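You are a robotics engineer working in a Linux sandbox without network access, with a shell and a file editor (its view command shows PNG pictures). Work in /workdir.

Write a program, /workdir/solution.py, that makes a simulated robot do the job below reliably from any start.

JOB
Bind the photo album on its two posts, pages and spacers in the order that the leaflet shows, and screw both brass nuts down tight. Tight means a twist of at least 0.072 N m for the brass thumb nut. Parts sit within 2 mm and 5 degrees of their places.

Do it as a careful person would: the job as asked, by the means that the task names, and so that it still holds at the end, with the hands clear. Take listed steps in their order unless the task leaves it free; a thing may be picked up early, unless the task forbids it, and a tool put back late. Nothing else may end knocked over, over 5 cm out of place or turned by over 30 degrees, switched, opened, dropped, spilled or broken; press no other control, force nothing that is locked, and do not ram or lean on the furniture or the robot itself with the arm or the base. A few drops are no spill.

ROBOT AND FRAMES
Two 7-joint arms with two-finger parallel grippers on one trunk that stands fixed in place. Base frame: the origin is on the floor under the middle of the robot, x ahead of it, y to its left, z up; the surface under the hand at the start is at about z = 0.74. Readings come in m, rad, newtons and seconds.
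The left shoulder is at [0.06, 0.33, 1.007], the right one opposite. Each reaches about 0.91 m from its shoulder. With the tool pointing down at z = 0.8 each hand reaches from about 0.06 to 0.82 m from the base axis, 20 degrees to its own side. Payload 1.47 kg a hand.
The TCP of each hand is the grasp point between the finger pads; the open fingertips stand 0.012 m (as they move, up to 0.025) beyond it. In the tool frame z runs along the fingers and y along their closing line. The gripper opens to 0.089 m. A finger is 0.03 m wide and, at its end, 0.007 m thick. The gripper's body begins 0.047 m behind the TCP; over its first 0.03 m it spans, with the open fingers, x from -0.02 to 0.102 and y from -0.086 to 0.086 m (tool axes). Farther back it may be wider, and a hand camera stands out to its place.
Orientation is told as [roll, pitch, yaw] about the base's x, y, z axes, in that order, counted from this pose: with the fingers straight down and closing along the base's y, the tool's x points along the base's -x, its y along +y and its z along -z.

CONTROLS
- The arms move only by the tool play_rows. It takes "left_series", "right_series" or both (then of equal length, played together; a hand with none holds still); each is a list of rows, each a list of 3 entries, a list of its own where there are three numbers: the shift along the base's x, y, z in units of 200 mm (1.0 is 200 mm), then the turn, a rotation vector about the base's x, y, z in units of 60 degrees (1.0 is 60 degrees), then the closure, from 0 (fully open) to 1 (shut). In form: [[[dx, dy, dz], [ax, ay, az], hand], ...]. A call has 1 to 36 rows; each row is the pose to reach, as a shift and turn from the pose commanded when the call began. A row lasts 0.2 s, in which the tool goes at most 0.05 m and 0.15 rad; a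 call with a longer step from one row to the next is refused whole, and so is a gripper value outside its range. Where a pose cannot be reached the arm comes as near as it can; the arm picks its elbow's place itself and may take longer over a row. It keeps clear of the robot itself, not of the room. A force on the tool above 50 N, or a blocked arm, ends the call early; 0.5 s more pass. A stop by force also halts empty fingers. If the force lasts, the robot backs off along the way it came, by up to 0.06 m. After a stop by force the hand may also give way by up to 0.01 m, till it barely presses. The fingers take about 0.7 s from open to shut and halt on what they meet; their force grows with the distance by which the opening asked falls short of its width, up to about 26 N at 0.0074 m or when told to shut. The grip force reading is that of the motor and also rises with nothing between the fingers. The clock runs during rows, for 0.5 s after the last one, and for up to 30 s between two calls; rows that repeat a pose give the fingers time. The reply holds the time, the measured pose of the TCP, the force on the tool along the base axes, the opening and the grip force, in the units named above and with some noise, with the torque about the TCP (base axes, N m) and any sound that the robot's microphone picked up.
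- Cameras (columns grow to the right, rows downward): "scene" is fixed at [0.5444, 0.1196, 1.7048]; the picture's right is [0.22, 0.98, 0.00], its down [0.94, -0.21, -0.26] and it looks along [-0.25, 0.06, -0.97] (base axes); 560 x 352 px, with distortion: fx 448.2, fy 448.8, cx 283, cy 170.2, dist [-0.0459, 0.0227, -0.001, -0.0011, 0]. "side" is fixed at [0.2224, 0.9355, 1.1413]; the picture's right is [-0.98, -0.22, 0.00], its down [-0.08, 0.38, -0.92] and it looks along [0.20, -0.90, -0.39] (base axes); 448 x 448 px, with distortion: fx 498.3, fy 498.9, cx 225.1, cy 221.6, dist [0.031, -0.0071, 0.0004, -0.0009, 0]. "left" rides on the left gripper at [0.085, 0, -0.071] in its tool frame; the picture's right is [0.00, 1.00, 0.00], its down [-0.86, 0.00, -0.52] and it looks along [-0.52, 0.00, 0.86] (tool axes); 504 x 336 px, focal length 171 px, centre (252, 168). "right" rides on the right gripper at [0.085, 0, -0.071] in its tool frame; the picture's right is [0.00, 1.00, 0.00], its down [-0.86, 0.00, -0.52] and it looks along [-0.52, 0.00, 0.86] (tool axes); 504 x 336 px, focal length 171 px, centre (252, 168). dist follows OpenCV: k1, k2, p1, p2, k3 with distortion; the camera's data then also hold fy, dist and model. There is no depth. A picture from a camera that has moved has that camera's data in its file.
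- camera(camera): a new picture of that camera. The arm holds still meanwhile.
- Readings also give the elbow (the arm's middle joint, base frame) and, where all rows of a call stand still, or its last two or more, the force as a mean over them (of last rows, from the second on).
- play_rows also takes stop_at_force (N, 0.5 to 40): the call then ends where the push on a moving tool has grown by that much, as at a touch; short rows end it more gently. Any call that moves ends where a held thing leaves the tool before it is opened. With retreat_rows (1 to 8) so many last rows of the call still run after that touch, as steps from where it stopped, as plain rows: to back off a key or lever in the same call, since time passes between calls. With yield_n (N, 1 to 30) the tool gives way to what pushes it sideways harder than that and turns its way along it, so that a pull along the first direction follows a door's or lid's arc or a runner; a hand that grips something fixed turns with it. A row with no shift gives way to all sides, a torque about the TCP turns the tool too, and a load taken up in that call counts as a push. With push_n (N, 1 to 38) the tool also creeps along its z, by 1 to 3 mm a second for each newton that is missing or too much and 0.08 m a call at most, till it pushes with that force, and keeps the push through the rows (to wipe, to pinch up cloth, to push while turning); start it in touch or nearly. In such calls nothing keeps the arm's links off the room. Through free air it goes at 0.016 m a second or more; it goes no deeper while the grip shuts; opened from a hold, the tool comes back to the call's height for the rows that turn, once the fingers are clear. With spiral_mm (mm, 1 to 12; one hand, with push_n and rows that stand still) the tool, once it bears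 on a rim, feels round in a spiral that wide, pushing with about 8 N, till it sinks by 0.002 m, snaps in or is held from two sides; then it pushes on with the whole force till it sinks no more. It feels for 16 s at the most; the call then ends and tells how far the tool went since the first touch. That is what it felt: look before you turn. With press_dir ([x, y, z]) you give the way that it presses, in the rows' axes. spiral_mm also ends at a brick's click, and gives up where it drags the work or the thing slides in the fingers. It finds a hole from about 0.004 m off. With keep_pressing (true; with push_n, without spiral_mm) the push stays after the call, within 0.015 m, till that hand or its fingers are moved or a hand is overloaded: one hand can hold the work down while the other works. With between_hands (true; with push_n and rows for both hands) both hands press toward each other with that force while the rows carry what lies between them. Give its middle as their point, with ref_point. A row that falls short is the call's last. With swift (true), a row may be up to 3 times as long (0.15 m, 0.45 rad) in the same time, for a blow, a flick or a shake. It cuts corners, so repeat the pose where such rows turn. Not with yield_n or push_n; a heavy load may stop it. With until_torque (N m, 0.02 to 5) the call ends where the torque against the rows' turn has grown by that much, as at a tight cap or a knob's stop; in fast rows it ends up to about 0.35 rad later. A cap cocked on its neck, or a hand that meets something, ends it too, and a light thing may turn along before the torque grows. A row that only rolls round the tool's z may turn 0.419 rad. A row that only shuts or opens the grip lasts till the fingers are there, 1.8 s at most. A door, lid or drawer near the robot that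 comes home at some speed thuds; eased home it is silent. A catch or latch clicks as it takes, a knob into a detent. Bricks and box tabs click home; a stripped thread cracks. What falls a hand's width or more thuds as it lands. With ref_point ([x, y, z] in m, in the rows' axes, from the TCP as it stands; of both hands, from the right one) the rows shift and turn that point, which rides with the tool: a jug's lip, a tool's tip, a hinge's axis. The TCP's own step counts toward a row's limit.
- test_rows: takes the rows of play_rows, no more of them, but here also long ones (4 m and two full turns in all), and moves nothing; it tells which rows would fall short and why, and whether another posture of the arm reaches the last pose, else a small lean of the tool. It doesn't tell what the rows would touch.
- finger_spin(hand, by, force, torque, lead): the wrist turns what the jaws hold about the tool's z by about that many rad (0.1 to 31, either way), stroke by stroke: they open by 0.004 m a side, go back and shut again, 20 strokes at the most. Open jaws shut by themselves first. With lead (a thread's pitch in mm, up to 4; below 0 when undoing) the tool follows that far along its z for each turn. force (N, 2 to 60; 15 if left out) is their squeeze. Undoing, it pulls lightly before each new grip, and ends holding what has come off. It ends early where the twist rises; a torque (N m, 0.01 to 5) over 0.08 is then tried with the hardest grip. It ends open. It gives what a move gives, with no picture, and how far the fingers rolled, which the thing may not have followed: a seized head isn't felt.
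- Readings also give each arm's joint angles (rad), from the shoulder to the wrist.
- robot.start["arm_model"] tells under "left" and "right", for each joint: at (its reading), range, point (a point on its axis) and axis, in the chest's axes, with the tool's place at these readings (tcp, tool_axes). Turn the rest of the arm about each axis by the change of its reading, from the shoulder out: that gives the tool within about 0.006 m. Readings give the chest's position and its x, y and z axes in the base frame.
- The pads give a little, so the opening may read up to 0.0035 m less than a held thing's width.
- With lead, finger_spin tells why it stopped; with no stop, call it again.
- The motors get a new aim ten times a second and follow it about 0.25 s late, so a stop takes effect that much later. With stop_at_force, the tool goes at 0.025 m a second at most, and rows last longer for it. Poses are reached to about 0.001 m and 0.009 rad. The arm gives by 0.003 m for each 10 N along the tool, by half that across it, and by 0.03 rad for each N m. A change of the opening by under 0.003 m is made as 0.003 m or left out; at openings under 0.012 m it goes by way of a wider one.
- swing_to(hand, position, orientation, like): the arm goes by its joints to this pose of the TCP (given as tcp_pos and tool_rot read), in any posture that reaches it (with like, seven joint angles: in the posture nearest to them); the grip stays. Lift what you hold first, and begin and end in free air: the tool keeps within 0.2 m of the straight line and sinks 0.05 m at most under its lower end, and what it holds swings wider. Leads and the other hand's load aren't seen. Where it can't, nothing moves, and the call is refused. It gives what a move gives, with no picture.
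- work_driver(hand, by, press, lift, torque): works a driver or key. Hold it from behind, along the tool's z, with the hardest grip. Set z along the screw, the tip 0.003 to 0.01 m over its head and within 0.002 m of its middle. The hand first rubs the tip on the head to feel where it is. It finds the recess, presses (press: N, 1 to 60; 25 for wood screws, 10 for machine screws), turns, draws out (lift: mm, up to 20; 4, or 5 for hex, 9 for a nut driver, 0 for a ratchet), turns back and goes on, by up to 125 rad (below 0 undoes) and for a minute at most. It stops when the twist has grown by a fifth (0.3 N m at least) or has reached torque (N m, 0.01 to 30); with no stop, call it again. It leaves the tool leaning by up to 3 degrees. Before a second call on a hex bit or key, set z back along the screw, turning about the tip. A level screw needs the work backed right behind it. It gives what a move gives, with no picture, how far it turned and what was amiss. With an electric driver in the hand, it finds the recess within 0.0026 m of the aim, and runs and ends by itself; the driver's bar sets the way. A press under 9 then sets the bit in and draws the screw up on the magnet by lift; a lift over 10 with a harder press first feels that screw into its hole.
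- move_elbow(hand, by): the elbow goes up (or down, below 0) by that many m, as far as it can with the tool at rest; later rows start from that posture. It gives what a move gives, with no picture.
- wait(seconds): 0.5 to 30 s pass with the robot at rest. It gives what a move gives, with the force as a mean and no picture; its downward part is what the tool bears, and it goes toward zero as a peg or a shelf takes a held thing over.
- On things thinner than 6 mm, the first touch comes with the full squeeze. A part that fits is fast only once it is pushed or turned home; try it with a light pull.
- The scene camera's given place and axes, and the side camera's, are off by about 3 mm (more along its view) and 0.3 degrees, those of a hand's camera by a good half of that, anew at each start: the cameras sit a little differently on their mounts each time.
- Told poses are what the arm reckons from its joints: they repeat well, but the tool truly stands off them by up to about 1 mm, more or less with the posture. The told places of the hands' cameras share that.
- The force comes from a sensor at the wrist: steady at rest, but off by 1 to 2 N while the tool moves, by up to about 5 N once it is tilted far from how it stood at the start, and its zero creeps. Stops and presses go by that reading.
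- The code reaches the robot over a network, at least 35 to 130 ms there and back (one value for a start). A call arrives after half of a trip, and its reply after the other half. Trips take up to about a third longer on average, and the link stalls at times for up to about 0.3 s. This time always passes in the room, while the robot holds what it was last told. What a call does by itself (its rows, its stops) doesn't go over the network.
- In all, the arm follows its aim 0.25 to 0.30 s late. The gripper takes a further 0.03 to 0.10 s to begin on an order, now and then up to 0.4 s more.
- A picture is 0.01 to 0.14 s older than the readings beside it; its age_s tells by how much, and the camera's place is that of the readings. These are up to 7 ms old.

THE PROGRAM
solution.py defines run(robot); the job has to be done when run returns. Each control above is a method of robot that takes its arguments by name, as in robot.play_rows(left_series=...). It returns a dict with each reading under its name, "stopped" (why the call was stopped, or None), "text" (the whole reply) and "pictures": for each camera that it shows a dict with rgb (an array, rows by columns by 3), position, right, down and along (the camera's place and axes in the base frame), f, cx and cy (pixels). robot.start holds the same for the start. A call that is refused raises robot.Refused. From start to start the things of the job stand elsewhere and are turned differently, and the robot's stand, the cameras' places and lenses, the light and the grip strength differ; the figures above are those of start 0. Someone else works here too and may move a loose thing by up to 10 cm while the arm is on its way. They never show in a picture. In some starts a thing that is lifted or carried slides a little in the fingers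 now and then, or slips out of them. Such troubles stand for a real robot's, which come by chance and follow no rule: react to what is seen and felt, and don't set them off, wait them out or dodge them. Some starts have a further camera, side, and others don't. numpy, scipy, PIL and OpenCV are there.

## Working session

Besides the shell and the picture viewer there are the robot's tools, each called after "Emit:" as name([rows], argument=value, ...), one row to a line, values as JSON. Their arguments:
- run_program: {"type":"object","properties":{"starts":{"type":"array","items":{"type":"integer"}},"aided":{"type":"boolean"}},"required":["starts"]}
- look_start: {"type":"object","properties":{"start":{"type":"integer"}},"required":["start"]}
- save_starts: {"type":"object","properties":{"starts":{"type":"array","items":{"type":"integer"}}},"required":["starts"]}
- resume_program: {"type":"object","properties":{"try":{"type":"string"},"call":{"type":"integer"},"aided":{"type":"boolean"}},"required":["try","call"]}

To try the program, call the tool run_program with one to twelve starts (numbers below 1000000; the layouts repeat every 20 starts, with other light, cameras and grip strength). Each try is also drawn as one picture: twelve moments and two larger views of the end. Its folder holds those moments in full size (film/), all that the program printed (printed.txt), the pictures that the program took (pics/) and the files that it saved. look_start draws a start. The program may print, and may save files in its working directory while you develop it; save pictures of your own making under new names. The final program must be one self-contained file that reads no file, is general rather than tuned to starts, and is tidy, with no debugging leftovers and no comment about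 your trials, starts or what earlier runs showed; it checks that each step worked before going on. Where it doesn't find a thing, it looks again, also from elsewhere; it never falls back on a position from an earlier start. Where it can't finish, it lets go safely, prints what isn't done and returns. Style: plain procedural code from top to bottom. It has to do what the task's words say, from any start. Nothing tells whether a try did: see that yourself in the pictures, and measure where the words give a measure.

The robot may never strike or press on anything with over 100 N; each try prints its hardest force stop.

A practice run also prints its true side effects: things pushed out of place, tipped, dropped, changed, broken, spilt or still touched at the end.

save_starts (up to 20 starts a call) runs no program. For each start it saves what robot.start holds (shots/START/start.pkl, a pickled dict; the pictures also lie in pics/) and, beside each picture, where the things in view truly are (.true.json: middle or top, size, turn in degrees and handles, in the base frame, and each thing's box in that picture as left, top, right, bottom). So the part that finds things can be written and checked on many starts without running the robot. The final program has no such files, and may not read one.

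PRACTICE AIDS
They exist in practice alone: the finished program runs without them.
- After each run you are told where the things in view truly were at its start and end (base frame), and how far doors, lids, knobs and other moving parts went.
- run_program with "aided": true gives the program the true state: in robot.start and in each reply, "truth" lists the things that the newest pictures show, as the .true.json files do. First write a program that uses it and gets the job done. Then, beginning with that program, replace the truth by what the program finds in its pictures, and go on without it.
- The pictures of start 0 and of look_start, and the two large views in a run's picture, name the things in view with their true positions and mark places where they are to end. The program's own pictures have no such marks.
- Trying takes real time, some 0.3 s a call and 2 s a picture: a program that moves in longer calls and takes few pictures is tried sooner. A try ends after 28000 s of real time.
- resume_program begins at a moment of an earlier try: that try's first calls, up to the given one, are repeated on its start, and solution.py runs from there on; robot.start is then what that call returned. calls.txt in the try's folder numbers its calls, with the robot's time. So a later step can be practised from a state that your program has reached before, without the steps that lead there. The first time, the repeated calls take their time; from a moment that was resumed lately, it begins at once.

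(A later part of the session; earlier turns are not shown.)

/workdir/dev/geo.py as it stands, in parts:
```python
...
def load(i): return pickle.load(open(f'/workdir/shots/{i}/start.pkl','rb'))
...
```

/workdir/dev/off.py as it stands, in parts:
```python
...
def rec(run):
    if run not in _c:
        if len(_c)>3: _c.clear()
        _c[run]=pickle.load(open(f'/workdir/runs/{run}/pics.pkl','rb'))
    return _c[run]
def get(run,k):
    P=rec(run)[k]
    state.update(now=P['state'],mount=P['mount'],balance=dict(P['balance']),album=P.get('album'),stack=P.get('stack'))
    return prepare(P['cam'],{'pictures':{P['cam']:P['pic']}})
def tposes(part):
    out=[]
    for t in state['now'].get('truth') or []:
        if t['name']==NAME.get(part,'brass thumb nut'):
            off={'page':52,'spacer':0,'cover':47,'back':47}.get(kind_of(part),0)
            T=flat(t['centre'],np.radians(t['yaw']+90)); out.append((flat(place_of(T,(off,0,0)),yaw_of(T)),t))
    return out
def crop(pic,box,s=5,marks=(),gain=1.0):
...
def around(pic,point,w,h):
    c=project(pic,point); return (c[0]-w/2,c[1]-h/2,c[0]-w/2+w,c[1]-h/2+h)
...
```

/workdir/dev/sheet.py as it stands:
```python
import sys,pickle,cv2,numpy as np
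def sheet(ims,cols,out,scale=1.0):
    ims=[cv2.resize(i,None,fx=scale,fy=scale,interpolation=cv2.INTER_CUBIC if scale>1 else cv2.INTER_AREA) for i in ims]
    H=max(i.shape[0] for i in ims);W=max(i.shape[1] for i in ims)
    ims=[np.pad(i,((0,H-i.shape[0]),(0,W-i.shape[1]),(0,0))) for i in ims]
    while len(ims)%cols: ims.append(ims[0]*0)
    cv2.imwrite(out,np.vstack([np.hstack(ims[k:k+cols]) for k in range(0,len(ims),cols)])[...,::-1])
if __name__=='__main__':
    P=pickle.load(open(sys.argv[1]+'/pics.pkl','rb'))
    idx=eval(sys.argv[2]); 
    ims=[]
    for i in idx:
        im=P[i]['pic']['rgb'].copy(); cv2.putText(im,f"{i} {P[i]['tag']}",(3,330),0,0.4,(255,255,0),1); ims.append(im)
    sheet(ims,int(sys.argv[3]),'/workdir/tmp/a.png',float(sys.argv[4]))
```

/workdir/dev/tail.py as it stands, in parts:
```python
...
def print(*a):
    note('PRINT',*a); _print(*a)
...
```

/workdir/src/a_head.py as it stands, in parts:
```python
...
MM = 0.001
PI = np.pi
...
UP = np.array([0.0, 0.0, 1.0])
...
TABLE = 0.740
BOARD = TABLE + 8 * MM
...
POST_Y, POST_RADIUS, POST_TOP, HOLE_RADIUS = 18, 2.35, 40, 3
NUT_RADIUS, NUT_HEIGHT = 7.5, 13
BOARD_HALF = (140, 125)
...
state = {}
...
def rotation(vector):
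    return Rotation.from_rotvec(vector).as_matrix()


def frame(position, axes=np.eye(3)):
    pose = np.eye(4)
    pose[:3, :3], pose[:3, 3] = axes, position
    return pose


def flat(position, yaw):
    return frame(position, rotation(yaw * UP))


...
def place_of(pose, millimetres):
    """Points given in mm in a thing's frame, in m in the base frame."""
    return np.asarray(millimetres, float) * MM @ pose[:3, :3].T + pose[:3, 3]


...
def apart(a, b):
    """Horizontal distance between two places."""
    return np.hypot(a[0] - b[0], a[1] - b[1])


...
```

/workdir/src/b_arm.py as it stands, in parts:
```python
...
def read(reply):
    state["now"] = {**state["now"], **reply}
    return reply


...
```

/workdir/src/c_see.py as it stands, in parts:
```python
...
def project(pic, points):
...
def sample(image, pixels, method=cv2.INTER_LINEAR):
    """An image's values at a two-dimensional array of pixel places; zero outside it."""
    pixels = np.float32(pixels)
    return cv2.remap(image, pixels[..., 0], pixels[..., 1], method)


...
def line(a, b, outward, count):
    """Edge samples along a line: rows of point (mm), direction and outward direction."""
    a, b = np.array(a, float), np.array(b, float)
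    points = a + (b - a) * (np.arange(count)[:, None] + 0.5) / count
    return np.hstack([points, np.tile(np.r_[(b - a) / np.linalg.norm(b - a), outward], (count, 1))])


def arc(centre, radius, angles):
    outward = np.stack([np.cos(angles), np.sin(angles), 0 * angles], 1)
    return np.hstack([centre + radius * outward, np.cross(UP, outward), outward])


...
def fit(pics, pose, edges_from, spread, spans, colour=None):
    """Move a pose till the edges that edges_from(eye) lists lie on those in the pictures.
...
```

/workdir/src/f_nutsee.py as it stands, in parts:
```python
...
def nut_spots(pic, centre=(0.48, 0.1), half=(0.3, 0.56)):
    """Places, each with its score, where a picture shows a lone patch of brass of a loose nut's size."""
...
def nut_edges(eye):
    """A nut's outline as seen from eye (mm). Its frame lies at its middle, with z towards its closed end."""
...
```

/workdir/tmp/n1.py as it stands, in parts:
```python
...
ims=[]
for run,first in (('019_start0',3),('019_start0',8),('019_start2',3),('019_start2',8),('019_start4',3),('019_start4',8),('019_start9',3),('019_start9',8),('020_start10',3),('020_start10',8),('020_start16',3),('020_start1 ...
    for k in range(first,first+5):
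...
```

```bash
cd /workdir; cat src/e_stack.py src/f_nutsee.py; cat dev/ehead.py dev/tail.py dev/off.py dev/trace.py; cat tmp/n3.py
```

```text
# ---------------------------------------------------------------- stacking

def move_album(hand, album, goal):
    """Take the album by its two posts, and set it down at another pose."""
    width = 2 * (POST_Y + POST_RADIUS)
    tips = TABLE + max(stack_height(state["stack"]) + 1.5, 15) * MM
    grasp(hand, over(album, 0, tips + finger_length(width) * MM), width + 0.5, 12)
    z = state["aim"][hand][2, 3]
    carry(hand, over(goal, 0, z + 0.006), z + 0.026)
    lower(hand, z - 0.002, 1.5)
    let_go(hand)


def pick_part(hand, part, pose):
    """Take a flat part by its edges. Returns its pose in the tool's frame."""
    grip = PLATE[kind_of(part)]["grip"]
    underside = place_of(pose, (grip, 0, 0))[2]
    floor = BOARD if underside > BOARD - 2.5 * MM else TABLE
    tips = max(underside - 3.5 * MM, floor + 0.6 * MM)
    grasp(hand, over(pose, grip, tips + finger_length(56) * MM), 56, floor=tips < floor + 2 * MM)
    hold, _ = fit_held(look(hand), part, np.linalg.inv(measured(hand)) @ pose, 0.5)
    return hold


def thread_on(hand, part, hold):
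    """Carry a held part to the album, lower its holes over the posts and let it go."""
    plate = PLATE[kind_of(part)]
    under = plate["under"]

    def holding_at(x, y, z):
        return state["album"] @ frame(np.array([x, y, z + under]) * MM) @ np.linalg.inv(hold)

    for attempt, (x, y) in enumerate(((0, 0), (0.9, 0), (-0.9, 0), (0, 0), (0, 0.9), (0, -0.9), (1.8, 0), (-1.8, 0))):
        if attempt % 3 == 0:
            view = holding_at(-40, 0, POST_TOP + 9)
            carry(hand, view, view[2, 3])
            pic = look(hand)
            hold, _ = fit_held(pic, part, hold, 0.5 + attempt / 3)
            pic = hide(pic, pic["tool"] @ hold, plate["x"], plate["half"], (-under, plate["thick"]))
            album, share = fit_album([pic], state["album"])
            if share < 0.5:
                raise Failed("the album is not where it was")
            state["album"] = album
        above = holding_at(x, y, POST_TOP + 4)
        move(hand, above, step=12)
        if not lower(hand, above[2, 3] - 0.010, 1.2):
            lower(hand, holding_at(0, 0, stack_height(state["stack"]) + 3)[2, 3], 2.5)
            let_go(hand)
            return
        rise(hand, above[2, 3] + 0.002, step=3)
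    raise Failed("the holes did not go over the posts")


def is_seated(hand, part):
    """Whether a part lies flat on the stack with the posts through its holes."""
    seat = state["album"] @ frame([0, 0, (stack_height(state["stack"]) + PLATE[kind_of(part)]["under"]) * MM])
    pics = []
    for x in (-10, -55):
        travel(hand, over(seat, x, TRAVEL + 0.005))
        pics.append(look(hand))
    pose, share = fit(pics, seat, lambda eye: plate_edges(part, eye), (2, 2, 3, 2, 2, 3), (5, 3, 2), colour_of(part))
    offset = np.linalg.inv(seat) @ pose
    note('seated', part, _show(offset), share, [shows_posts(pic, seat) for pic in pics])
    return share > 0.4 and np.abs(offset[:3, 3]).max() < 3 * MM and abs(yaw_of(offset)) < 0.07


def add_part(part):
    hand, pose = locate(part)
    hold = pick_part(hand, part, pose)
    state["taken"].append(pose)
    thread_on(hand, part, hold)
    if not is_seated(hand, part):
        print(part, "NOT seated")
    state["stack"].append(part)


# ---------------------------------------------------------------- looking for the nuts

def nut_spots(pic, centre=(0.48, 0.1), half=(0.3, 0.56)):
    """Places, each with its score, where a picture shows a lone patch of brass of a loose nut's size."""
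    patches = [("brass", -5, 5, -5, 5, 1.0)] + [patch for near, far in ((-24, -17), (17, 24)) for patch in (
        ("brass", near, far, -17, 17, -0.5), ("brass", -17, 17, near, far, -0.5))]
    points = grid(centre, half, BOARD + 2 * MM, 1.5 * MM)
    score, _ = match(hide(pic, state["album"], (-9, 9), 27, (28, 50)), patches, points, [0])
    score = cv2.GaussianBlur(score, (0, 0), 1.5)
    found = []
    while len(found) < 5 and score.max() > 0.35:
        best = np.unravel_index(score.argmax(), score.shape)
        found.append((float(score[best]), points[best]))
        score[np.linalg.norm(points - points[best], axis=2) < 0.014] = 0
    return found


def nut_edges(eye):
    """A nut's outline as seen from eye (mm). Its frame lies at its middle, with z towards its closed end."""
    radius, half = NUT_RADIUS - 0.2, NUT_HEIGHT / 2 - 0.2
    angles = np.arange(28) * PI / 14
    facing = np.cos(angles) * eye[0] + np.sin(angles) * eye[1] > radius
    edges = []
    for end in (1, -1):
        edges.append(arc(end * half * UP, radius, angles[facing != (end * eye[2] > half)]))
        edges[-1][:, 8] = end
        angle = np.arctan2(eye[1], eye[0]) + end * np.arccos(min(1, radius / np.hypot(*eye[:2])))
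        outward = np.array([np.cos(angle), np.sin(angle), 0])
        edges.append(line(radius * outward - half * UP, radius * outward + half * UP, outward, 5))
    return np.vstack(edges)


def is_lying(nut):
    return abs(nut[2, 2]) < 0.7


def lying_nut(position, heading):
    """The pose of a nut on its side, with its closed end towards a heading."""
    return frame(position, rotation(heading * UP) @ rotation([0, PI / 2, 0]))


def fit_nut(pics, spot):
    """The pose of a nut, either way round, near a spot in the first picture, and how well the pictures agree."""
    eye, fits = pics[0]["position"], []
    for floor in (TABLE, BOARD):
        centre = eye + (spot - eye) * (floor + 7 * MM - eye[2]) / (spot[2] - eye[2])
        fits.append(fit(pics, frame(centre), nut_edges, (3, 3, 3, 0, 0, 0), (5, 3, 2, 1.5), "brass"))
        fits += [fit(pics, lying_nut(centre, heading), nut_edges, (3, 3, 3, 20, 0, 0), (5, 3, 2, 1.5), "brass")
                 for heading in np.arange(4) * PI / 4]
    return fits


def hole_depth(pic, nut):
    """How dark the middle of a nut's -z end is against its rim: near 1 for a hole, near 0 for a closed end."""
    rings = [arc((0, 0, -NUT_HEIGHT / 2), radius, np.arange(16) * PI / 8)[:, :3] for radius in (1.2, 4.6)]
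    middle, rim = sample(pic["hsv"][..., 2], project(pic, place_of(nut, rings)))
    return 1 - middle.mean() / np.percentile(rim, 35)

def start_up(robot):
    start=robot.start
    state.update(robot=robot, now=start, model=start["arm_model"], mount={}, balance={}, stack=[], lost={}, taken=[], gap={h:FULL_GAP for h in HANDS})
    state["aim"]={h:measured(h) for h in HANDS}
    for h in HANDS: calibrate(h, prepare(h,start))

def resume_up(robot):
    start=robot.start
    state.update(robot=robot, now=dict(start), mount={}, balance={}, stack=list(ORDER), lost={}, taken=[], gap={h:FULL_GAP for h in HANDS})
    state['model']=start.get('arm_model')
    state["aim"]={h:measured(h) for h in HANDS}


# ======== development recorder ========
import pickle, traceback, time
np.set_printoptions(precision=2, suppress=True, linewidth=200)
_NAME={'blue':'lake page','red':'poppies page','orange':'sunset page','green':'daisies page','spacer':'spacer strip','cover':'album cover','back':'album back'}
_PICS=[]; _LOG=[]; _print=print
def note(*a):
    _LOG.append('# '+' '.join(str(x) for x in a))
def print(*a):
    note('PRINT',*a); _print(*a)
def _brief(r,h):
    return f"p{(np.array(r[h+'_tcp_pos'])*1e3).round(1).tolist()} r{r[h+'_tool_rot']} F{r[h+'_ft_force']} T{r[h+'_wrist_torque']} w{r[h+'_width']*1e3:.1f} g{r[h+'_grasp_force']} j3={r[h+'_joint angles'][2]:.2f} j7={r[h+'_joint angles'][6]:.2f}"
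class _Proxy:
    def __init__(s,robot): s._r=robot; s.start=robot.start; s.Refused=robot.Refused; s.n=0
    def __getattr__(s,name):
        def call(**k):
            import sys
            f=sys._getframe(1); chain=[]
            while f and len(chain)<6:
                if f.f_code.co_name not in ('play','run','<listcomp>','<genexpr>','wrapped'): chain.append(f.f_code.co_name)
                if f.f_code.co_name=='run': break
                f=f.f_back
            tag='<'.join(chain)
            s.n+=1
            try: r=getattr(s._r,name)(**k)
            except Exception as e:
                _LOG.append(f'{s.n} {name} {tag} REFUSED {e}'); raise
            r0=r; r={**state['now'],**r}
            if name=='camera' and not _PICS: _LOG.append(str(list(r0))+r0['text'][:600])
            h=k.get('hand') or ('left' if 'left_series' in k else 'right' if 'right_series' in k else None)
            opts={a:b for a,b in k.items() if not a.endswith('_series') and a not in ('hand','like','position','orientation')}
            line=f"{s.n} t{r['clock']:.1f} {name} {tag} {opts or ''}"
            if h: line+=f" {h[0].upper()} "+_brief(r,h)
            if name=='play_rows' and not r['stopped']:
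                g=state['aim'][h][:3,3]+np.array(k[h+'_series'][-1][0])*0.2; line+=f" E{((np.array(r[h+'_tcp_pos'])-g)*1e3).round(1).tolist()}"
            if name=='camera':
                line+=f" PIC{len(_PICS)}"
                _PICS.append(dict(tag=f"{s.n} {tag}",cam=k['camera'],pic=r['pictures'][k['camera']],state={a:b for a,b in r.items() if a!='pictures'},
                    mount=dict(state.get('mount',{})),balance=dict(state.get('balance',{})),album=state.get('album'),stack=list(state.get('stack',[]))))
            if r['stopped']: line+=' STOP:'+r['stopped'][:160]
            _LOG.append(line)
            if name!='camera':
                for l in r['text'].split('\n'):
                    if l.strip() and not l.startswith(('left_','right_','chest','clock','stops so','left joints','right joints')) and not (r['stopped'] and r['stopped'][:30] in l): _LOG.append('      > '+l[:400])
            return r0
        return call
def true_poses(part):
    tr=state['now'].get('truth') or []
    out=[]
    for t in tr:
        if t['name']==_NAME.get(part,'brass thumb nut'):
            off={'page':52,'spacer':0,'cover':47,'back':47}.get(kind_of(part),0)
            T=flat(t['centre'],np.radians(t['yaw']+90)); out.append((flat(place_of(T,(off,0,0)),yaw_of(T)),t))
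    return out
def _show(p): return f"{(p[:3,3]*1e3).round(1).tolist()} yaw {np.degrees(yaw_of(p)):.1f} lean {np.degrees(lean_of(p)):.1f}"
def _fmt(x):
    if isinstance(x,np.ndarray) and x.shape==(4,4): return _show(x)
    if isinstance(x,(tuple,list)): return '('+', '.join(_fmt(y) for y in x)+')'
    if isinstance(x,dict): return 'pic' if 'rgb' in x else '{'+', '.join(f'{a}: {_fmt(b)}' for a,b in x.items())+'}'
    if isinstance(x,(float,np.floating)): return f'{x:.4g}'
    if isinstance(x,np.ndarray): return str(x.round(4).tolist()) if x.size<10 else 'array'
    return str(x)[:40]
def _trace(name):
    fn=globals().get(name)
    if not fn: return
    def wrapped(*a,**k):
        try: r=fn(*a,**k)
        except Failed as e:
            note(name,[x for x in a if isinstance(x,str)],'FAILED',e); raise
        parts=[x for x in a if isinstance(x,str) and x in _NAME] or (['nut'] if 'nut' in name else ['back'] if 'album' in name else [])
        p=r[0] if isinstance(r,tuple) and len(r) else r
        extra=''
        if parts and isinstance(p,np.ndarray) and p.shape==(4,4) and true_poses(parts[0]):
            T,t=min(true_poses(parts[0]),key=lambda q: apart(q[0][:3,3],p[:3,3]))
            extra=f" | true {_show(T)} tilt {t['tilt']}"
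        note(name,[x for x in a if isinstance(x,str)],'->',_fmt(r)+extra)
        return r
    globals()[name]=wrapped
for _n in TRACE: _trace(_n)
_run=run
def run(robot):
    t0=time.process_time()
    try: _run(_Proxy(robot))
    except Exception:
        _LOG.append(traceback.format_exc()); _print(traceback.format_exc()[-1200:])
    _print('clock %.0f cpu %.0f pics %d'%(state['now']['clock'],time.process_time()-t0,len(_PICS)))
    open('log.txt','w').write('\n'.join(_LOG)+'\n')
    pickle.dump(_PICS,open('pics.pkl','wb'))
"""offline harness: exec src, load recorded pictures"""
import sys,glob,pickle,time,os
sys.path.insert(0,'/workdir/dev')
for f in sorted(glob.glob('/workdir/src/[a-z]_*.py')): exec(compile(open(f).read(),f,'exec'))
from sheet import sheet
np.set_printoptions(precision=2,suppress=True,linewidth=200)
NAME={'blue':'lake page','red':'poppies page','orange':'sunset page','green':'daisies page','spacer':'spacer strip','cover':'album cover','back':'album back'}
_c={}
def rec(run):
    if run not in _c:
        if len(_c)>3: _c.clear()
        _c[run]=pickle.load(open(f'/workdir/runs/{run}/pics.pkl','rb'))
    return _c[run]
def get(run,k):
    P=rec(run)[k]
    state.update(now=P['state'],mount=P['mount'],balance=dict(P['balance']),album=P.get('album'),stack=P.get('stack'))
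    return prepare(P['cam'],{'pictures':{P['cam']:P['pic']}})
def tposes(part):
    out=[]
    for t in state['now'].get('truth') or []:
        if t['name']==NAME.get(part,'brass thumb nut'):
            off={'page':52,'spacer':0,'cover':47,'back':47}.get(kind_of(part),0)
            T=flat(t['centre'],np.radians(t['yaw']+90)); out.append((flat(place_of(T,(off,0,0)),yaw_of(T)),t))
    return out
def crop(pic,box,s=5,marks=(),gain=1.0):
    x0,y0,x1,y1=[int(v) for v in box]
    im=cv2.copyMakeBorder(pic['rgb'],200,200,200,200,cv2.BORDER_CONSTANT)[y0+200:y1+200,x0+200:x1+200]
    im=np.uint8(np.clip(255*(im/255.)**(1/gain),0,255))
    im=cv2.resize(im,None,fx=s,fy=s,interpolation=cv2.INTER_CUBIC)
    for pts,col in marks:
        for p in project(pic,pts).reshape(-1,2):
            cv2.circle(im,(int(((p[0]-x0+0.5)*s-0.5)*16),int(((p[1]-y0+0.5)*s-0.5)*16)),14,col,-1,cv2.LINE_AA,4)
    return im
def around(pic,point,w,h):
    c=project(pic,point); return (c[0]-w/2,c[1]-h/2,c[0]-w/2+w,c[1]-h/2+h)
def show(p): return f"{(p[:3,3]*1e3).round(1).tolist()} yaw {np.degrees(yaw_of(p)):.1f} roll {np.degrees(p[2,1]):.1f} pitch {np.degrees(-p[2,0]):.1f}"
def eye_of(pic,pose): return place_of(np.linalg.inv(pose),pic['position']/MM)/MM
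TRACE=['locate','is_seated','thread_on','centre_on','fit_album','calibrate','grasp','fit_held','find_part','fit_nut','find_board','examine_nut','held_nut']
exec(open('/workdir/dev/off.py').read())
runs=sorted(os.path.basename(r) for r in glob.glob('runs/019_*')+glob.glob('runs/020_*'))
for run in runs:
  for first in (3,8):
    if first+4>len(rec(run)): continue
    pics=[get(run,first+k) for k in (2,3,4) if first+k<len(rec(run))]; state['album']=flat([2,2,TABLE],0)
    c=pics[0]['tool'][:3,3]
    n=min([t[1] for t in tposes('nut')],key=lambda t:apart(t['centre'],c))
    if apart(n['centre'],c)>0.02: print(run,first,'moved'); continue
    sp=nut_spots(pics[0],c,(0.05,0.05))
    for second in pics[1:]:
        t=time.time(); F=fit_nut([pics[0],second],sp[0][1])
        up=max([f for f in F if not is_lying(f[0])],key=lambda f:f[1]); ly=max([f for f in F if is_lying(f[0])],key=lambda f:f[1])
        b=ly if n['tilt']==87 else up
        flip=frame([0,0,0],rotation([PI,0,0]))
        print(run[4:],first,'t',n['tilt'],f"spot {sp[0][0]:.2f} up {up[1]:.2f} ly {ly[1]:.2f}",((b[0][:3,3]-n['centre'])*1e3).round(1),'hole',np.round([hole_depth(p,b[0]@flip) for p in (pics[0],second)],2), np.round(b[0][:3,2],2) if n['tilt']==87 else '')
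```

```bash
cd /workdir; cat tmp/n4.py; cat dev/e5b.py; python3 - <<'E'
exec(open('/workdir/dev/off.py').read())
get('019_start2',5); print([t[1] for t in tposes('nut')])
get('019_start4',5); print([t[1] for t in tposes('nut')])
E
```

```text
exec(open('/workdir/dev/off.py').read())
ims=[]
for run,first in (('019_start0',8),('019_start2',3),('019_start2',8),('019_start4',3),('019_start9',8),('020_start11',8),('020_start17',8),('020_start18',8)):
    for k in (2,3,4):
        pic=get(run,first+k); c=pic['tool'][:3,3]
        n=min([t[1] for t in tposes('nut')],key=lambda t:apart(t['centre'],c))
        T=lying_nut(n['centre'],PI) if n['tilt']==87 else frame(n['centre'])
        e=nut_edges(eye_of(pic,T)); box=around(pic,n['centre'],32,32)
        ims.append(crop(pic,box,6,[(place_of(T,e[:,:3]),(255,0,0))],1.5))
        im=pic['image']*np.float32(state['balance']['right'])
        y=(im[...,0]+im[...,1])/2-1.2*im[...,2]
        g=np.uint8(np.clip(128+y*2,0,255))[...,None].repeat(3,2)
        ims.append(crop(dict(pic,rgb=g),box,6))
        g=np.uint8(np.clip(pic['hsv'][...,1]*255,0,255))[...,None].repeat(3,2)
        ims.append(crop(dict(pic,rgb=g),box,6,[(place_of(T,e[:,:3]),(255,0,0))]))
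sheet(ims,9,'tmp/a.png')
def run(robot):
    resume_up(robot)
    survey()
    h='right'
    for x,y in ((0.56,-0.083),(0.53,-0.14),(0.55,-0.235),(0.403,-0.121),(0.5,0.065)):
        for yaw in (PI,PI+1.2,PI-1.2):
            d=np.array([-np.cos(yaw),-np.sin(yaw),0])
            travel(h,tool([*(np.array([x,y,0])-0.005*d)[:2],TABLE+0.068],yaw)); look(h)
    r=read(robot.move_elbow(hand=h,by=0.1)); note(r['right_elbow'])
    r=read(robot.move_elbow(hand=h,by=0.1)); note(r['right_elbow'])
    r=read(robot.move_elbow(hand=h,by=-0.03)); note(r['right_elbow'])
    r=read(robot.move_elbow(hand=h,by=0.1)); note(r['right_elbow'])
[{'name': 'brass thumb nut', 'centre': [0.621, 0.036, 0.754], 'size': [0.015, 0.015, 0.013], 'yaw': -89.0, 'tilt': 0, 'foot_top_z': [0.748, 0.761]}, {'name': 'brass thumb nut', 'centre': [0.328, -0.087, 0.746], 'size': [0.015, 0.015, 0.013], 'yaw': 35.0, 'tilt': 180, 'foot_top_z': [0.74, 0.753]}]
[{'name': 'brass thumb nut', 'centre': [0.403, -0.121, 0.747], 'size': [0.015, 0.015, 0.013], 'yaw': -81.0, 'tilt': 87, 'foot_top_z': [0.737, 0.757]}, {'name': 'brass thumb nut', 'centre': [0.475, -0.07, 0.754], 'size': [0.015, 0.015, 0.013], 'yaw': -179.0, 'tilt': 0, 'foot_top_z': [0.748, 0.761]}]
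```

```bash
cd /workdir; cat > tmp/n5.py <<'E'
exec(open('/workdir/dev/off.py').read())
ims=[]
for run,first in (('019_start0',3),('019_start0',8),('019_start2',3),('019_start2',8),('019_start4',3),('019_start9',8),('020_start10',3),('020_start10',8),('020_start16',8),('020_start16',3)):
    for k in (2,3,4):
        if first+k>=len(rec(run)): continue
        pic=get(run,first+k); c=pic['tool'][:3,3]
        n=min([t[1] for t in tposes('nut')],key=lambda t:apart(t['centre'],c))
        box=around(pic,n['centre'],32,32)
        im=crop(pic,box,8,[],1.3); cv2.putText(im,f"{run[9:]} t{n['tilt']} y{n['yaw']:.0f}",(2,14),0,0.5,(255,0,0),1)
        ims.append(im)
sheet(ims,6,'tmp/a.png')
E
python3 tmp/n5.py
```

```text
(no output)
```

View /workdir/tmp/a.png

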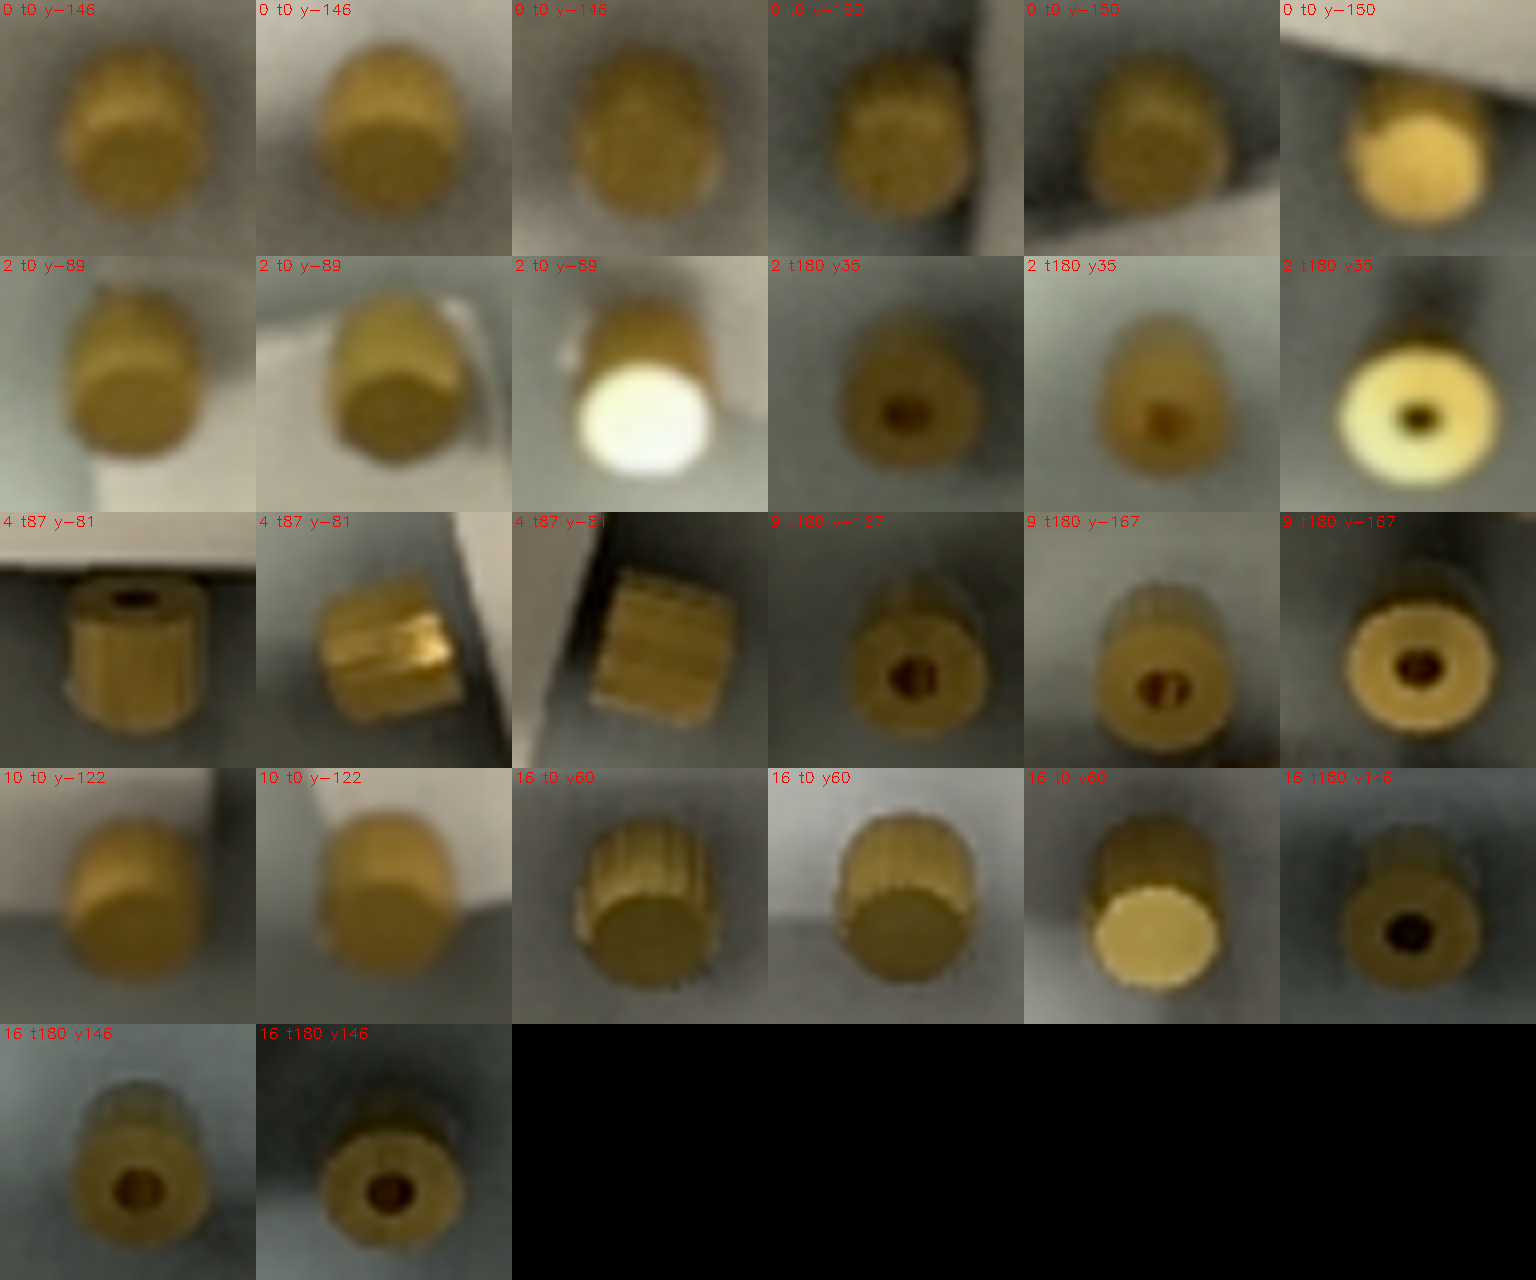

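```bash
cd /workdir; python3 - <<'E'
import re
s=open('src/f_nutsee.py').read()
i=s.index('def nut_edges'); 
s=s[:i]+'''def nut_edges(eye, face=False):
    """A nut's outline as seen from eye (mm), with the whole rim of the end in view if face is set.

    Its frame lies at its middle, with z towards its closed, narrower end.
    """
    half, angles = NUT_HEIGHT / 2, np.arange(24) * PI / 12
    slope = (NUT_RADIUS - NUT_TOP_RADIUS) / NUT_HEIGHT
    limit = (NUT_RADIUS + NUT_TOP_RADIUS) / 2 - slope * eye[2]
    facing = np.cos(angles) * eye[0] + np.sin(angles) * eye[1] > limit
    edges = []
    for end, radius in ((1, NUT_TOP_RADIUS), (-1, NUT_RADIUS)):
        in_view = end * eye[2] > half
        edges.append(arc(end * half * UP, radius, angles[(facing != in_view) | (face and in_view)]))
        edges[-1][:, 8] = end
        angle = np.arctan2(eye[1], eye[0]) + end * np.arccos(np.clip(limit / np.hypot(*eye[:2]), -1, 1))
        outward = np.array([np.cos(angle), np.sin(angle), 0])
        edges.append(line(NUT_RADIUS * outward - half * UP, NUT_TOP_RADIUS * outward + half * UP, outward, 5))
    return np.vstack(edges)


def is_lying(nut):
    return abs(nut[2, 2]) < 0.7


def turned_over(nut):
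    return nut @ np.diag([1.0, -1.0, -1.0, 1.0])


def lying_nut(position, heading):
    """The pose of a nut on its side, with its closed end towards a heading."""
    return frame(position, rotation(heading * UP) @ rotation([0, PI / 2, 0]))


def fit_nut(pics, spot):
    """The pose of a nut near a spot in the first picture, and how well the pictures agree."""
    eye, fits = pics[0]["position"], []
    for floor in (TABLE, BOARD):
        centre = eye + (spot - eye) * (floor + 7 * MM - eye[2]) / (spot[2] - eye[2])
        starts = [frame(centre), turned_over(frame(centre))] + [lying_nut(centre, heading) for heading in np.arange(6) * PI / 3]
        for start in starts:
            spread = (0.5, 3, 3, 20, 0, 0) if is_lying(start) else (3, 3, 0.5, 0, 0, 0)
            pose, _ = fit(pics, start, nut_edges, spread, (5, 3), "brass")
            fits.append(fit(pics, pose, lambda eye: nut_edges(eye, True), spread, (2.5, 2, 1.5)))
    return fits


def hole_depth(pic, nut):
    """How dark the middle of a nut's -z end is against its rim: near 1 for a hole, near 0 for a closed end."""
    rings = [arc((0, 0, -NUT_HEIGHT / 2), radius, np.arange(16) * PI / 8)[:, :3] for radius in (1.2, 4.6)]
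    middle, rim = sample(pic["hsv"][..., 2], project(pic, place_of(nut, rings)))
    return 1 - middle.mean() / np.percentile(rim, 35)


'''
open('src/f_nutsee.py','w').write(s)
s=open('src/a_head.py').read()
s=s.replace("NUT_RADIUS, NUT_HEIGHT = 7.5, 13","NUT_RADIUS, NUT_TOP_RADIUS, NUT_HEIGHT = 7.4, 6.7, 13")
open('src/a_head.py','w').write(s)
E
cat > tmp/n3.py <<'E'
exec(open('/workdir/dev/off.py').read())
runs=sorted(os.path.basename(r) for r in glob.glob('runs/019_*')+glob.glob('runs/020_*'))
for run in runs:
  for first in (3,8):
    if first+4>len(rec(run)): continue
    pics=[get(run,first+k) for k in (2,3,4) if first+k<len(rec(run))]; state['album']=flat([2,2,TABLE],0)
    c=pics[0]['tool'][:3,3]
    n=min([t[1] for t in tposes('nut')],key=lambda t:apart(t['centre'],c))
    if apart(n['centre'],c)>0.02: print(run,first,'moved'); continue
    sp=nut_spots(pics[0],c,(0.05,0.05))
    t=time.time(); F=fit_nut(pics,sp[0][1]); t=time.time()-t
    up=max([f for f in F if f[0][2,2]>0.7],key=lambda f:f[1]); dn=max([f for f in F if f[0][2,2]<-0.7],key=lambda f:f[1]); ly=max([f for f in F if is_lying(f[0])],key=lambda f:f[1])
    b=ly if n['tilt']==87 else up if n['tilt']==0 else dn
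    print(run[4:],first,'t',n['tilt'],f"up {up[1]:.2f} dn {dn[1]:.2f} ly {ly[1]:.2f}",((b[0][:3,3]-n['centre'])*1e3).round(1),'hole',np.round([hole_depth(p,dn[0]) for p in pics],2), np.round(b[0][:3,2],2) if n['tilt']==87 else '',f'{t:.1f}s')
E
python3 tmp/n3.py
```

```text
start0 3 t 0 up 0.68 dn 0.70 ly 0.63 [-0.2  0.2 -0.1] hole [ 0.03 -0.05  0.01]  0.4s
start0 8 t 0 up 0.65 dn 0.67 ly 0.63 [ 0.3 -0.2  0.4] hole [-0.01  0.04 -0.19]  0.4s
start1 3 t 0 up 0.72 dn 0.60 ly 0.57 [0.2 0.3 0.1] hole [-0.01  0.01 -0.05]  0.3s
start1 8 t 0 up 0.76 dn 0.59 ly 0.54 [ 0.9 -0.5 -0.1] hole [ 0.02 -0.04 -0.12]  0.3s
start2 3 t 0 up 0.69 dn 0.63 ly 0.60 [0.7 0.  0.2] hole [ 0.   -0.03 -0.41]  0.3s
start2 8 t 180 up 0.69 dn 0.73 ly 0.58 [0.3 0.1 0.5] hole [0.38 0.17 0.48]  0.3s
start3 3 t 0 up 0.71 dn 0.70 ly 0.60 [-0.8 -1.  -0.2] hole [ 0.03 -0.04  0.01]  0.4s
start3 8 t 0 up 0.77 dn 0.68 ly 0.59 [-1.4 -1.1 -0.2] hole [-0.01 -0.04 -0.08]  0.3s
start4 3 t 87 up 0.54 dn 0.53 ly 0.76 [-0.7 -0.1 -0.5] hole [-0.04 -0.14 -0.03] [-1.  0.  0.] 0.3s
start4 8 t 0 up 0.72 dn 0.75 ly 0.58 [-0.8 -0.1 -0.4] hole [ 0.01 -0.02  0.02]  0.3s
019_start5 3 moved
start5 8 t 0 up 0.74 dn 0.59 ly 0.58 [0.7 1.  0.1] hole [ 0.02 -0.02 -0.35]  0.3s
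start6 3 t 0 up 0.74 dn 0.87 ly 0.72 [-0.5  0.4  0.2] hole [-0.02 -0.02  0.05]  0.3s
start6 8 t 0 up 0.72 dn 0.79 ly 0.63 [-0.2  0.2  0. ] hole [ 0.03 -0.04  0.01]  0.3s
start7 3 t 0 up 0.77 dn 0.64 ly 0.59 [ 0.1  0.8 -0.7] hole [-0.02 -0.08 -0.21]  0.3s
start7 8 t 0 up 0.82 dn 0.64 ly 0.62 [-0.  -0.3 -0.6] hole [-0.02 -0.07 -0.07]  0.3s
019_start8 3 moved
start8 8 t 0 up 0.72 dn 0.70 ly 0.64 [ 0.6 -0.2 -0.5] hole [ 0.05 -0.04 -0.26]  0.3s
start9 3 t 0 up 0.67 dn 0.72 ly 0.58 [ 0.2 -0.7 -0.3] hole [ 0.01 -0.02 -0.22]  0.3s
start9 8 t 180 up 0.69 dn 0.85 ly 0.61 [ 0.1 -1.5  0.4] hole [0.46 0.29 0.68]  0.3s
start10 3 t 0 up 0.65 dn 0.66 ly 0.67 [-0.2  0.7  0.6] hole [-0.05 -0.05]  0.2s
start11 3 t 0 up 0.68 dn 0.81 ly 0.61 [ 0.1  0.8 -0. ] hole [-0.01 -0.06  0.01]  0.3s
start11 8 t 0 up 0.64 dn 0.69 ly 0.63 [0.3 0.8 0.5] hole [-0.02 -0.03 -0.02]  0.3s
start14 3 t 0 up 0.75 dn 0.65 ly 0.59 [-0.4 -0.   0.4] hole [-0.05 -0.07 -0.02]  0.3s
start14 8 t 0 up 0.73 dn 0.61 ly 0.64 [-1.5  0.1  0.1] hole [-0.03 -0.01 -0.06]  0.3s
start16 3 t 180 up 0.59 dn 0.86 ly 0.66 [0.5 0.4 0.6] hole [0.82 0.41 0.61]  0.3s
start16 8 t 0 up 0.77 dn 0.72 ly 0.63 [0.4 0.1 0.2] hole [ 0.02 -0.08 -0.04]  0.3s
start17 3 t 0 up 0.67 dn 0.58 ly 0.61 [0.3 0.1 0.3] hole [ 0.01 -0.04 -0.67]  0.3s
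start17 8 t 0 up 0.73 dn 0.70 ly 0.55 [ 0.3  0.6 -0.1] hole [ 0.01 -0.06 -0.08]  0.3s
start18 3 t 0 up 0.73 dn 0.56 ly 0.61 [0.7 1.  0. ] hole [-0.01 -0.02 -0.01]  0.3s
start18 8 t 0 up 0.78 dn 0.66 ly 0.57 [-0.5  0.7  0.3] hole [ 0.01  0.   -0.01]  0.3s
start19 3 t 0 up 0.78 dn 0.75 ly 0.61 [-0.8 -0.9 -0.9] hole [-0.02 -0.05 -0.19]  0.3s
```

```bash
cd /workdir; python3 - <<'E'
import json,glob
for s in range(20):
    seen={}
    nuts=[]
    for f in glob.glob(f'shots/{s}/pics/*.true.json'):
        d=json.load(open(f))
        d=d if isinstance(d,list) else d.get('things',d)
        for t in d:
            if t['name']=='brass thumb nut':
                if t['centre'] not in [n['centre'] for n in nuts]: nuts.append(t)
            else: seen.setdefault(t['name'],t)
    if s==0:
        for k,t in seen.items(): print(k,{a:b for a,b in t.items() if a not in('name','box')})
    L=[t for k,t in seen.items() if 'leaflet' in k or 'card' in k]
    print(s,[(t['name'][:8],t['centre'],t['size'],t['yaw']) for t in L],[(n['centre'][:2],n['tilt']) for n in nuts], seen.get('album back',{}).get('centre'))
E
```

```text
album back {'centre': [0.398, 0.178, 0.76], 'size': [0.06, 0.12, 0.04], 'yaw': 65.0, 'tilt': 0, 'foot_top_z': [0.74, 0.78]}
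lake page {'centre': [0.453, 0.33, 0.759], 'size': [0.056, 0.126, 0.006], 'yaw': -90.0, 'tilt': 0, 'foot_top_z': [0.756, 0.761]}
spacer strip {'centre': [0.48, 0.025, 0.757], 'size': [0.056, 0.022, 0.003], 'yaw': -90.0, 'tilt': 0, 'foot_top_z': [0.756, 0.759]}
poppies page {'centre': [0.317, 0.44, 0.759], 'size': [0.056, 0.126, 0.006], 'yaw': -90.0, 'tilt': 0, 'foot_top_z': [0.756, 0.761]}
sunset page {'centre': [0.453, 0.44, 0.759], 'size': [0.056, 0.126, 0.006], 'yaw': -90.0, 'tilt': 0, 'foot_top_z': [0.756, 0.761]}
daisies page {'centre': [0.317, 0.33, 0.759], 'size': [0.056, 0.126, 0.006], 'yaw': -90.0, 'tilt': 0, 'foot_top_z': [0.756, 0.761]}
album cover {'centre': [0.435, -0.09, 0.756], 'size': [0.056, 0.116, 0.007], 'yaw': -90.0, 'tilt': 0, 'foot_top_z': [0.753, 0.76]}
album cover board {'centre': [0.39, -0.035, 0.748], 'size': [0.25, 0.28, 0.016], 'yaw': -90.0, 'tilt': 0, 'foot_top_z': [0.74, 0.756]}
cardboard base {'centre': [0.411, -0.249, 0.745], 'size': [0.106, 0.238, 0.01], 'yaw': 81.0, 'tilt': 0, 'foot_top_z': [0.74, 0.75]}
album page board {'centre': [0.39, 0.385, 0.748], 'size': [0.25, 0.28, 0.016], 'yaw': -90.0, 'tilt': 0, 'foot_top_z': [0.74, 0.756]}
photo album leaflet {'centre': [0.675, 0.189, 0.873], 'size': [0.42, 0.193, 0.265], 'yaw': -97.0, 'tilt': 0, 'foot_top_z': [0.74, 1.005]}
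0 [('cardboar', [0.411, -0.249, 0.745], [0.106, 0.238, 0.01], 81.0), ('photo al', [0.675, 0.189, 0.873], [0.42, 0.193, 0.265], -97.0)] [([0.304, -0.053], 0), ([0.484, 0.099], 0)] [0.398, 0.178, 0.76]
1 [('cardboar', [0.426, -0.345, 0.745], [0.106, 0.238, 0.01], 91.0), ('photo al', [0.744, 0.009, 0.873], [0.42, 0.193, 0.265], -99.0)] [([0.337, -0.159], 0), ([0.372, -0.239], 0)] [0.465, 0.07, 0.76]
2 [('cardboar', [0.457, -0.292, 0.745], [0.106, 0.238, 0.01], 95.0), ('photo al', [0.817, 0.067, 0.873], [0.42, 0.193, 0.265], -106.0)] [([0.621, 0.036], 0), ([0.328, -0.087], 180)] [0.516, 0.128, 0.76]
3 [('photo al', [0.713, 0.217, 0.873], [0.42, 0.193, 0.265], -87.0), ('cardboar', [0.39, -0.239, 0.745], [0.106, 0.238, 0.01], 90.0)] [([0.299, -0.132], 0), ([0.346, -0.123], 0)] [0.415, 0.168, 0.76]
4 [('cardboar', [0.55, -0.3, 0.745], [0.106, 0.238, 0.01], 95.0), ('photo al', [0.855, 0.218, 0.873], [0.42, 0.193, 0.265], -103.0)] [([0.403, -0.121], 87), ([0.475, -0.07], 0)] [0.567, 0.129, 0.76]
5 [('cardboar', [0.488, -0.25, 0.745], [0.106, 0.238, 0.01], 89.0), ('photo al', [0.757, 0.08, 0.873], [0.42, 0.193, 0.265], -105.0)] [([0.314, 0.024], 0), ([0.361, -0.16], 0)] [0.45, 0.171, 0.76]
6 [('cardboar', [0.451, -0.241, 0.745], [0.106, 0.238, 0.01], 87.0), ('photo al', [0.712, 0.139, 0.873], [0.42, 0.193, 0.265], -81.0)] [([0.339, 0.012], 0), ([0.308, -0.039], 0)] [0.383, 0.179, 0.76]
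7 [('cardboar', [0.44, -0.296, 0.745], [0.106, 0.238, 0.01], 90.0), ('photo al', [0.776, 0.136, 0.873], [0.42, 0.193, 0.265], -89.0)] [([0.536, -0.083], 0), ([0.432, -0.174], 0)] [0.442, 0.12, 0.76]
8 [('cardboar', [0.532, -0.249, 0.745], [0.106, 0.238, 0.01], 84.0), ('photo al', [0.784, 0.092, 0.873], [0.42, 0.193, 0.265], -94.0)] [([0.487, -0.033], 0), ([0.378, -0.158], 0)] [0.535, 0.196, 0.76]
9 [('cardboar', [0.447, -0.348, 0.745], [0.106, 0.238, 0.01], 93.0), ('photo al', [0.72, 0.016, 0.873], [0.42, 0.193, 0.265], -89.0)] [([0.328, -0.095], 0), ([0.379, -0.282], 180)] [0.48, 0.055, 0.76]
10 [('cardboar', [0.461, -0.343, 0.745], [0.106, 0.238, 0.01], 90.0), ('photo al', [0.745, 0.147, 0.873], [0.42, 0.193, 0.265], -97.0)] [([0.305, -0.252], 0), ([0.563, 0.001], 87)] [0.379, 0.067, 0.76]
11 [('cardboar', [0.475, -0.245, 0.745], [0.106, 0.238, 0.01], 94.0)] [([0.43, -0.126], 0), ([0.352, 0.098], 0)] [0.548, 0.169, 0.76]
12 [('cardboar', [0.538, -0.196, 0.745], [0.106, 0.238, 0.01], 93.0), ('photo al', [0.819, 0.135, 0.873], [0.42, 0.193, 0.265], -87.0)] [([0.576, -0.107], 0), ([0.463, 0.021], 0)] [0.56, 0.223, 0.76]
13 [('cardboar', [0.491, -0.344, 0.745], [0.106, 0.238, 0.01], 85.0)] [([0.353, -0.032], 0), ([0.36, -0.166], 0)] [0.413, 0.068, 0.76]
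14 [('photo al', [0.767, 0.028, 0.873], [0.42, 0.193, 0.265], -106.0), ('cardboar', [0.454, -0.4, 0.745], [0.106, 0.238, 0.01], 89.0)] [([0.29, -0.208], 0), ([0.293, -0.297], 0)] [0.423, 0.039, 0.76]
15 [('cardboar', [0.457, -0.292, 0.745], [0.106, 0.238, 0.01], 96.0), ('photo al', [0.778, 0.158, 0.873], [0.42, 0.193, 0.265], -89.0)] [([0.461, -0.192], 0), ([0.326, -0.029], 0)] [0.367, 0.122, 0.76]
16 [('cardboar', [0.515, -0.296, 0.745], [0.106, 0.238, 0.01], 83.0), ('photo al', [0.776, 0.051, 0.873], [0.42, 0.193, 0.265], -86.0)] [([0.327, -0.137], 180), ([0.405, -0.168], 0)] [0.475, 0.123, 0.76]
17 [('cardboar', [0.438, -0.394, 0.745], [0.106, 0.238, 0.01], 90.0), ('photo al', [0.716, -0.04, 0.873], [0.42, 0.193, 0.265], -90.0)] [([0.426, -0.175], 0), ([0.42, -0.32], 0)] [0.341, 0.025, 0.76]
18 [('cardboar', [0.478, -0.246, 0.745], [0.106, 0.238, 0.01], 88.0)] [([0.438, 0.043], 0), ([0.364, 0.086], 0)] [0.418, 0.17, 0.76]
19 [('photo al', [0.672, 0.159, 0.873], [0.42, 0.193, 0.265], -87.0), ('cardboar', [0.373, -0.298, 0.745], [0.106, 0.238, 0.01], 91.0)] [([0.349, -0.151], 0), ([0.292, -0.232], 180)] [0.438, 0.122, 0.76]
```

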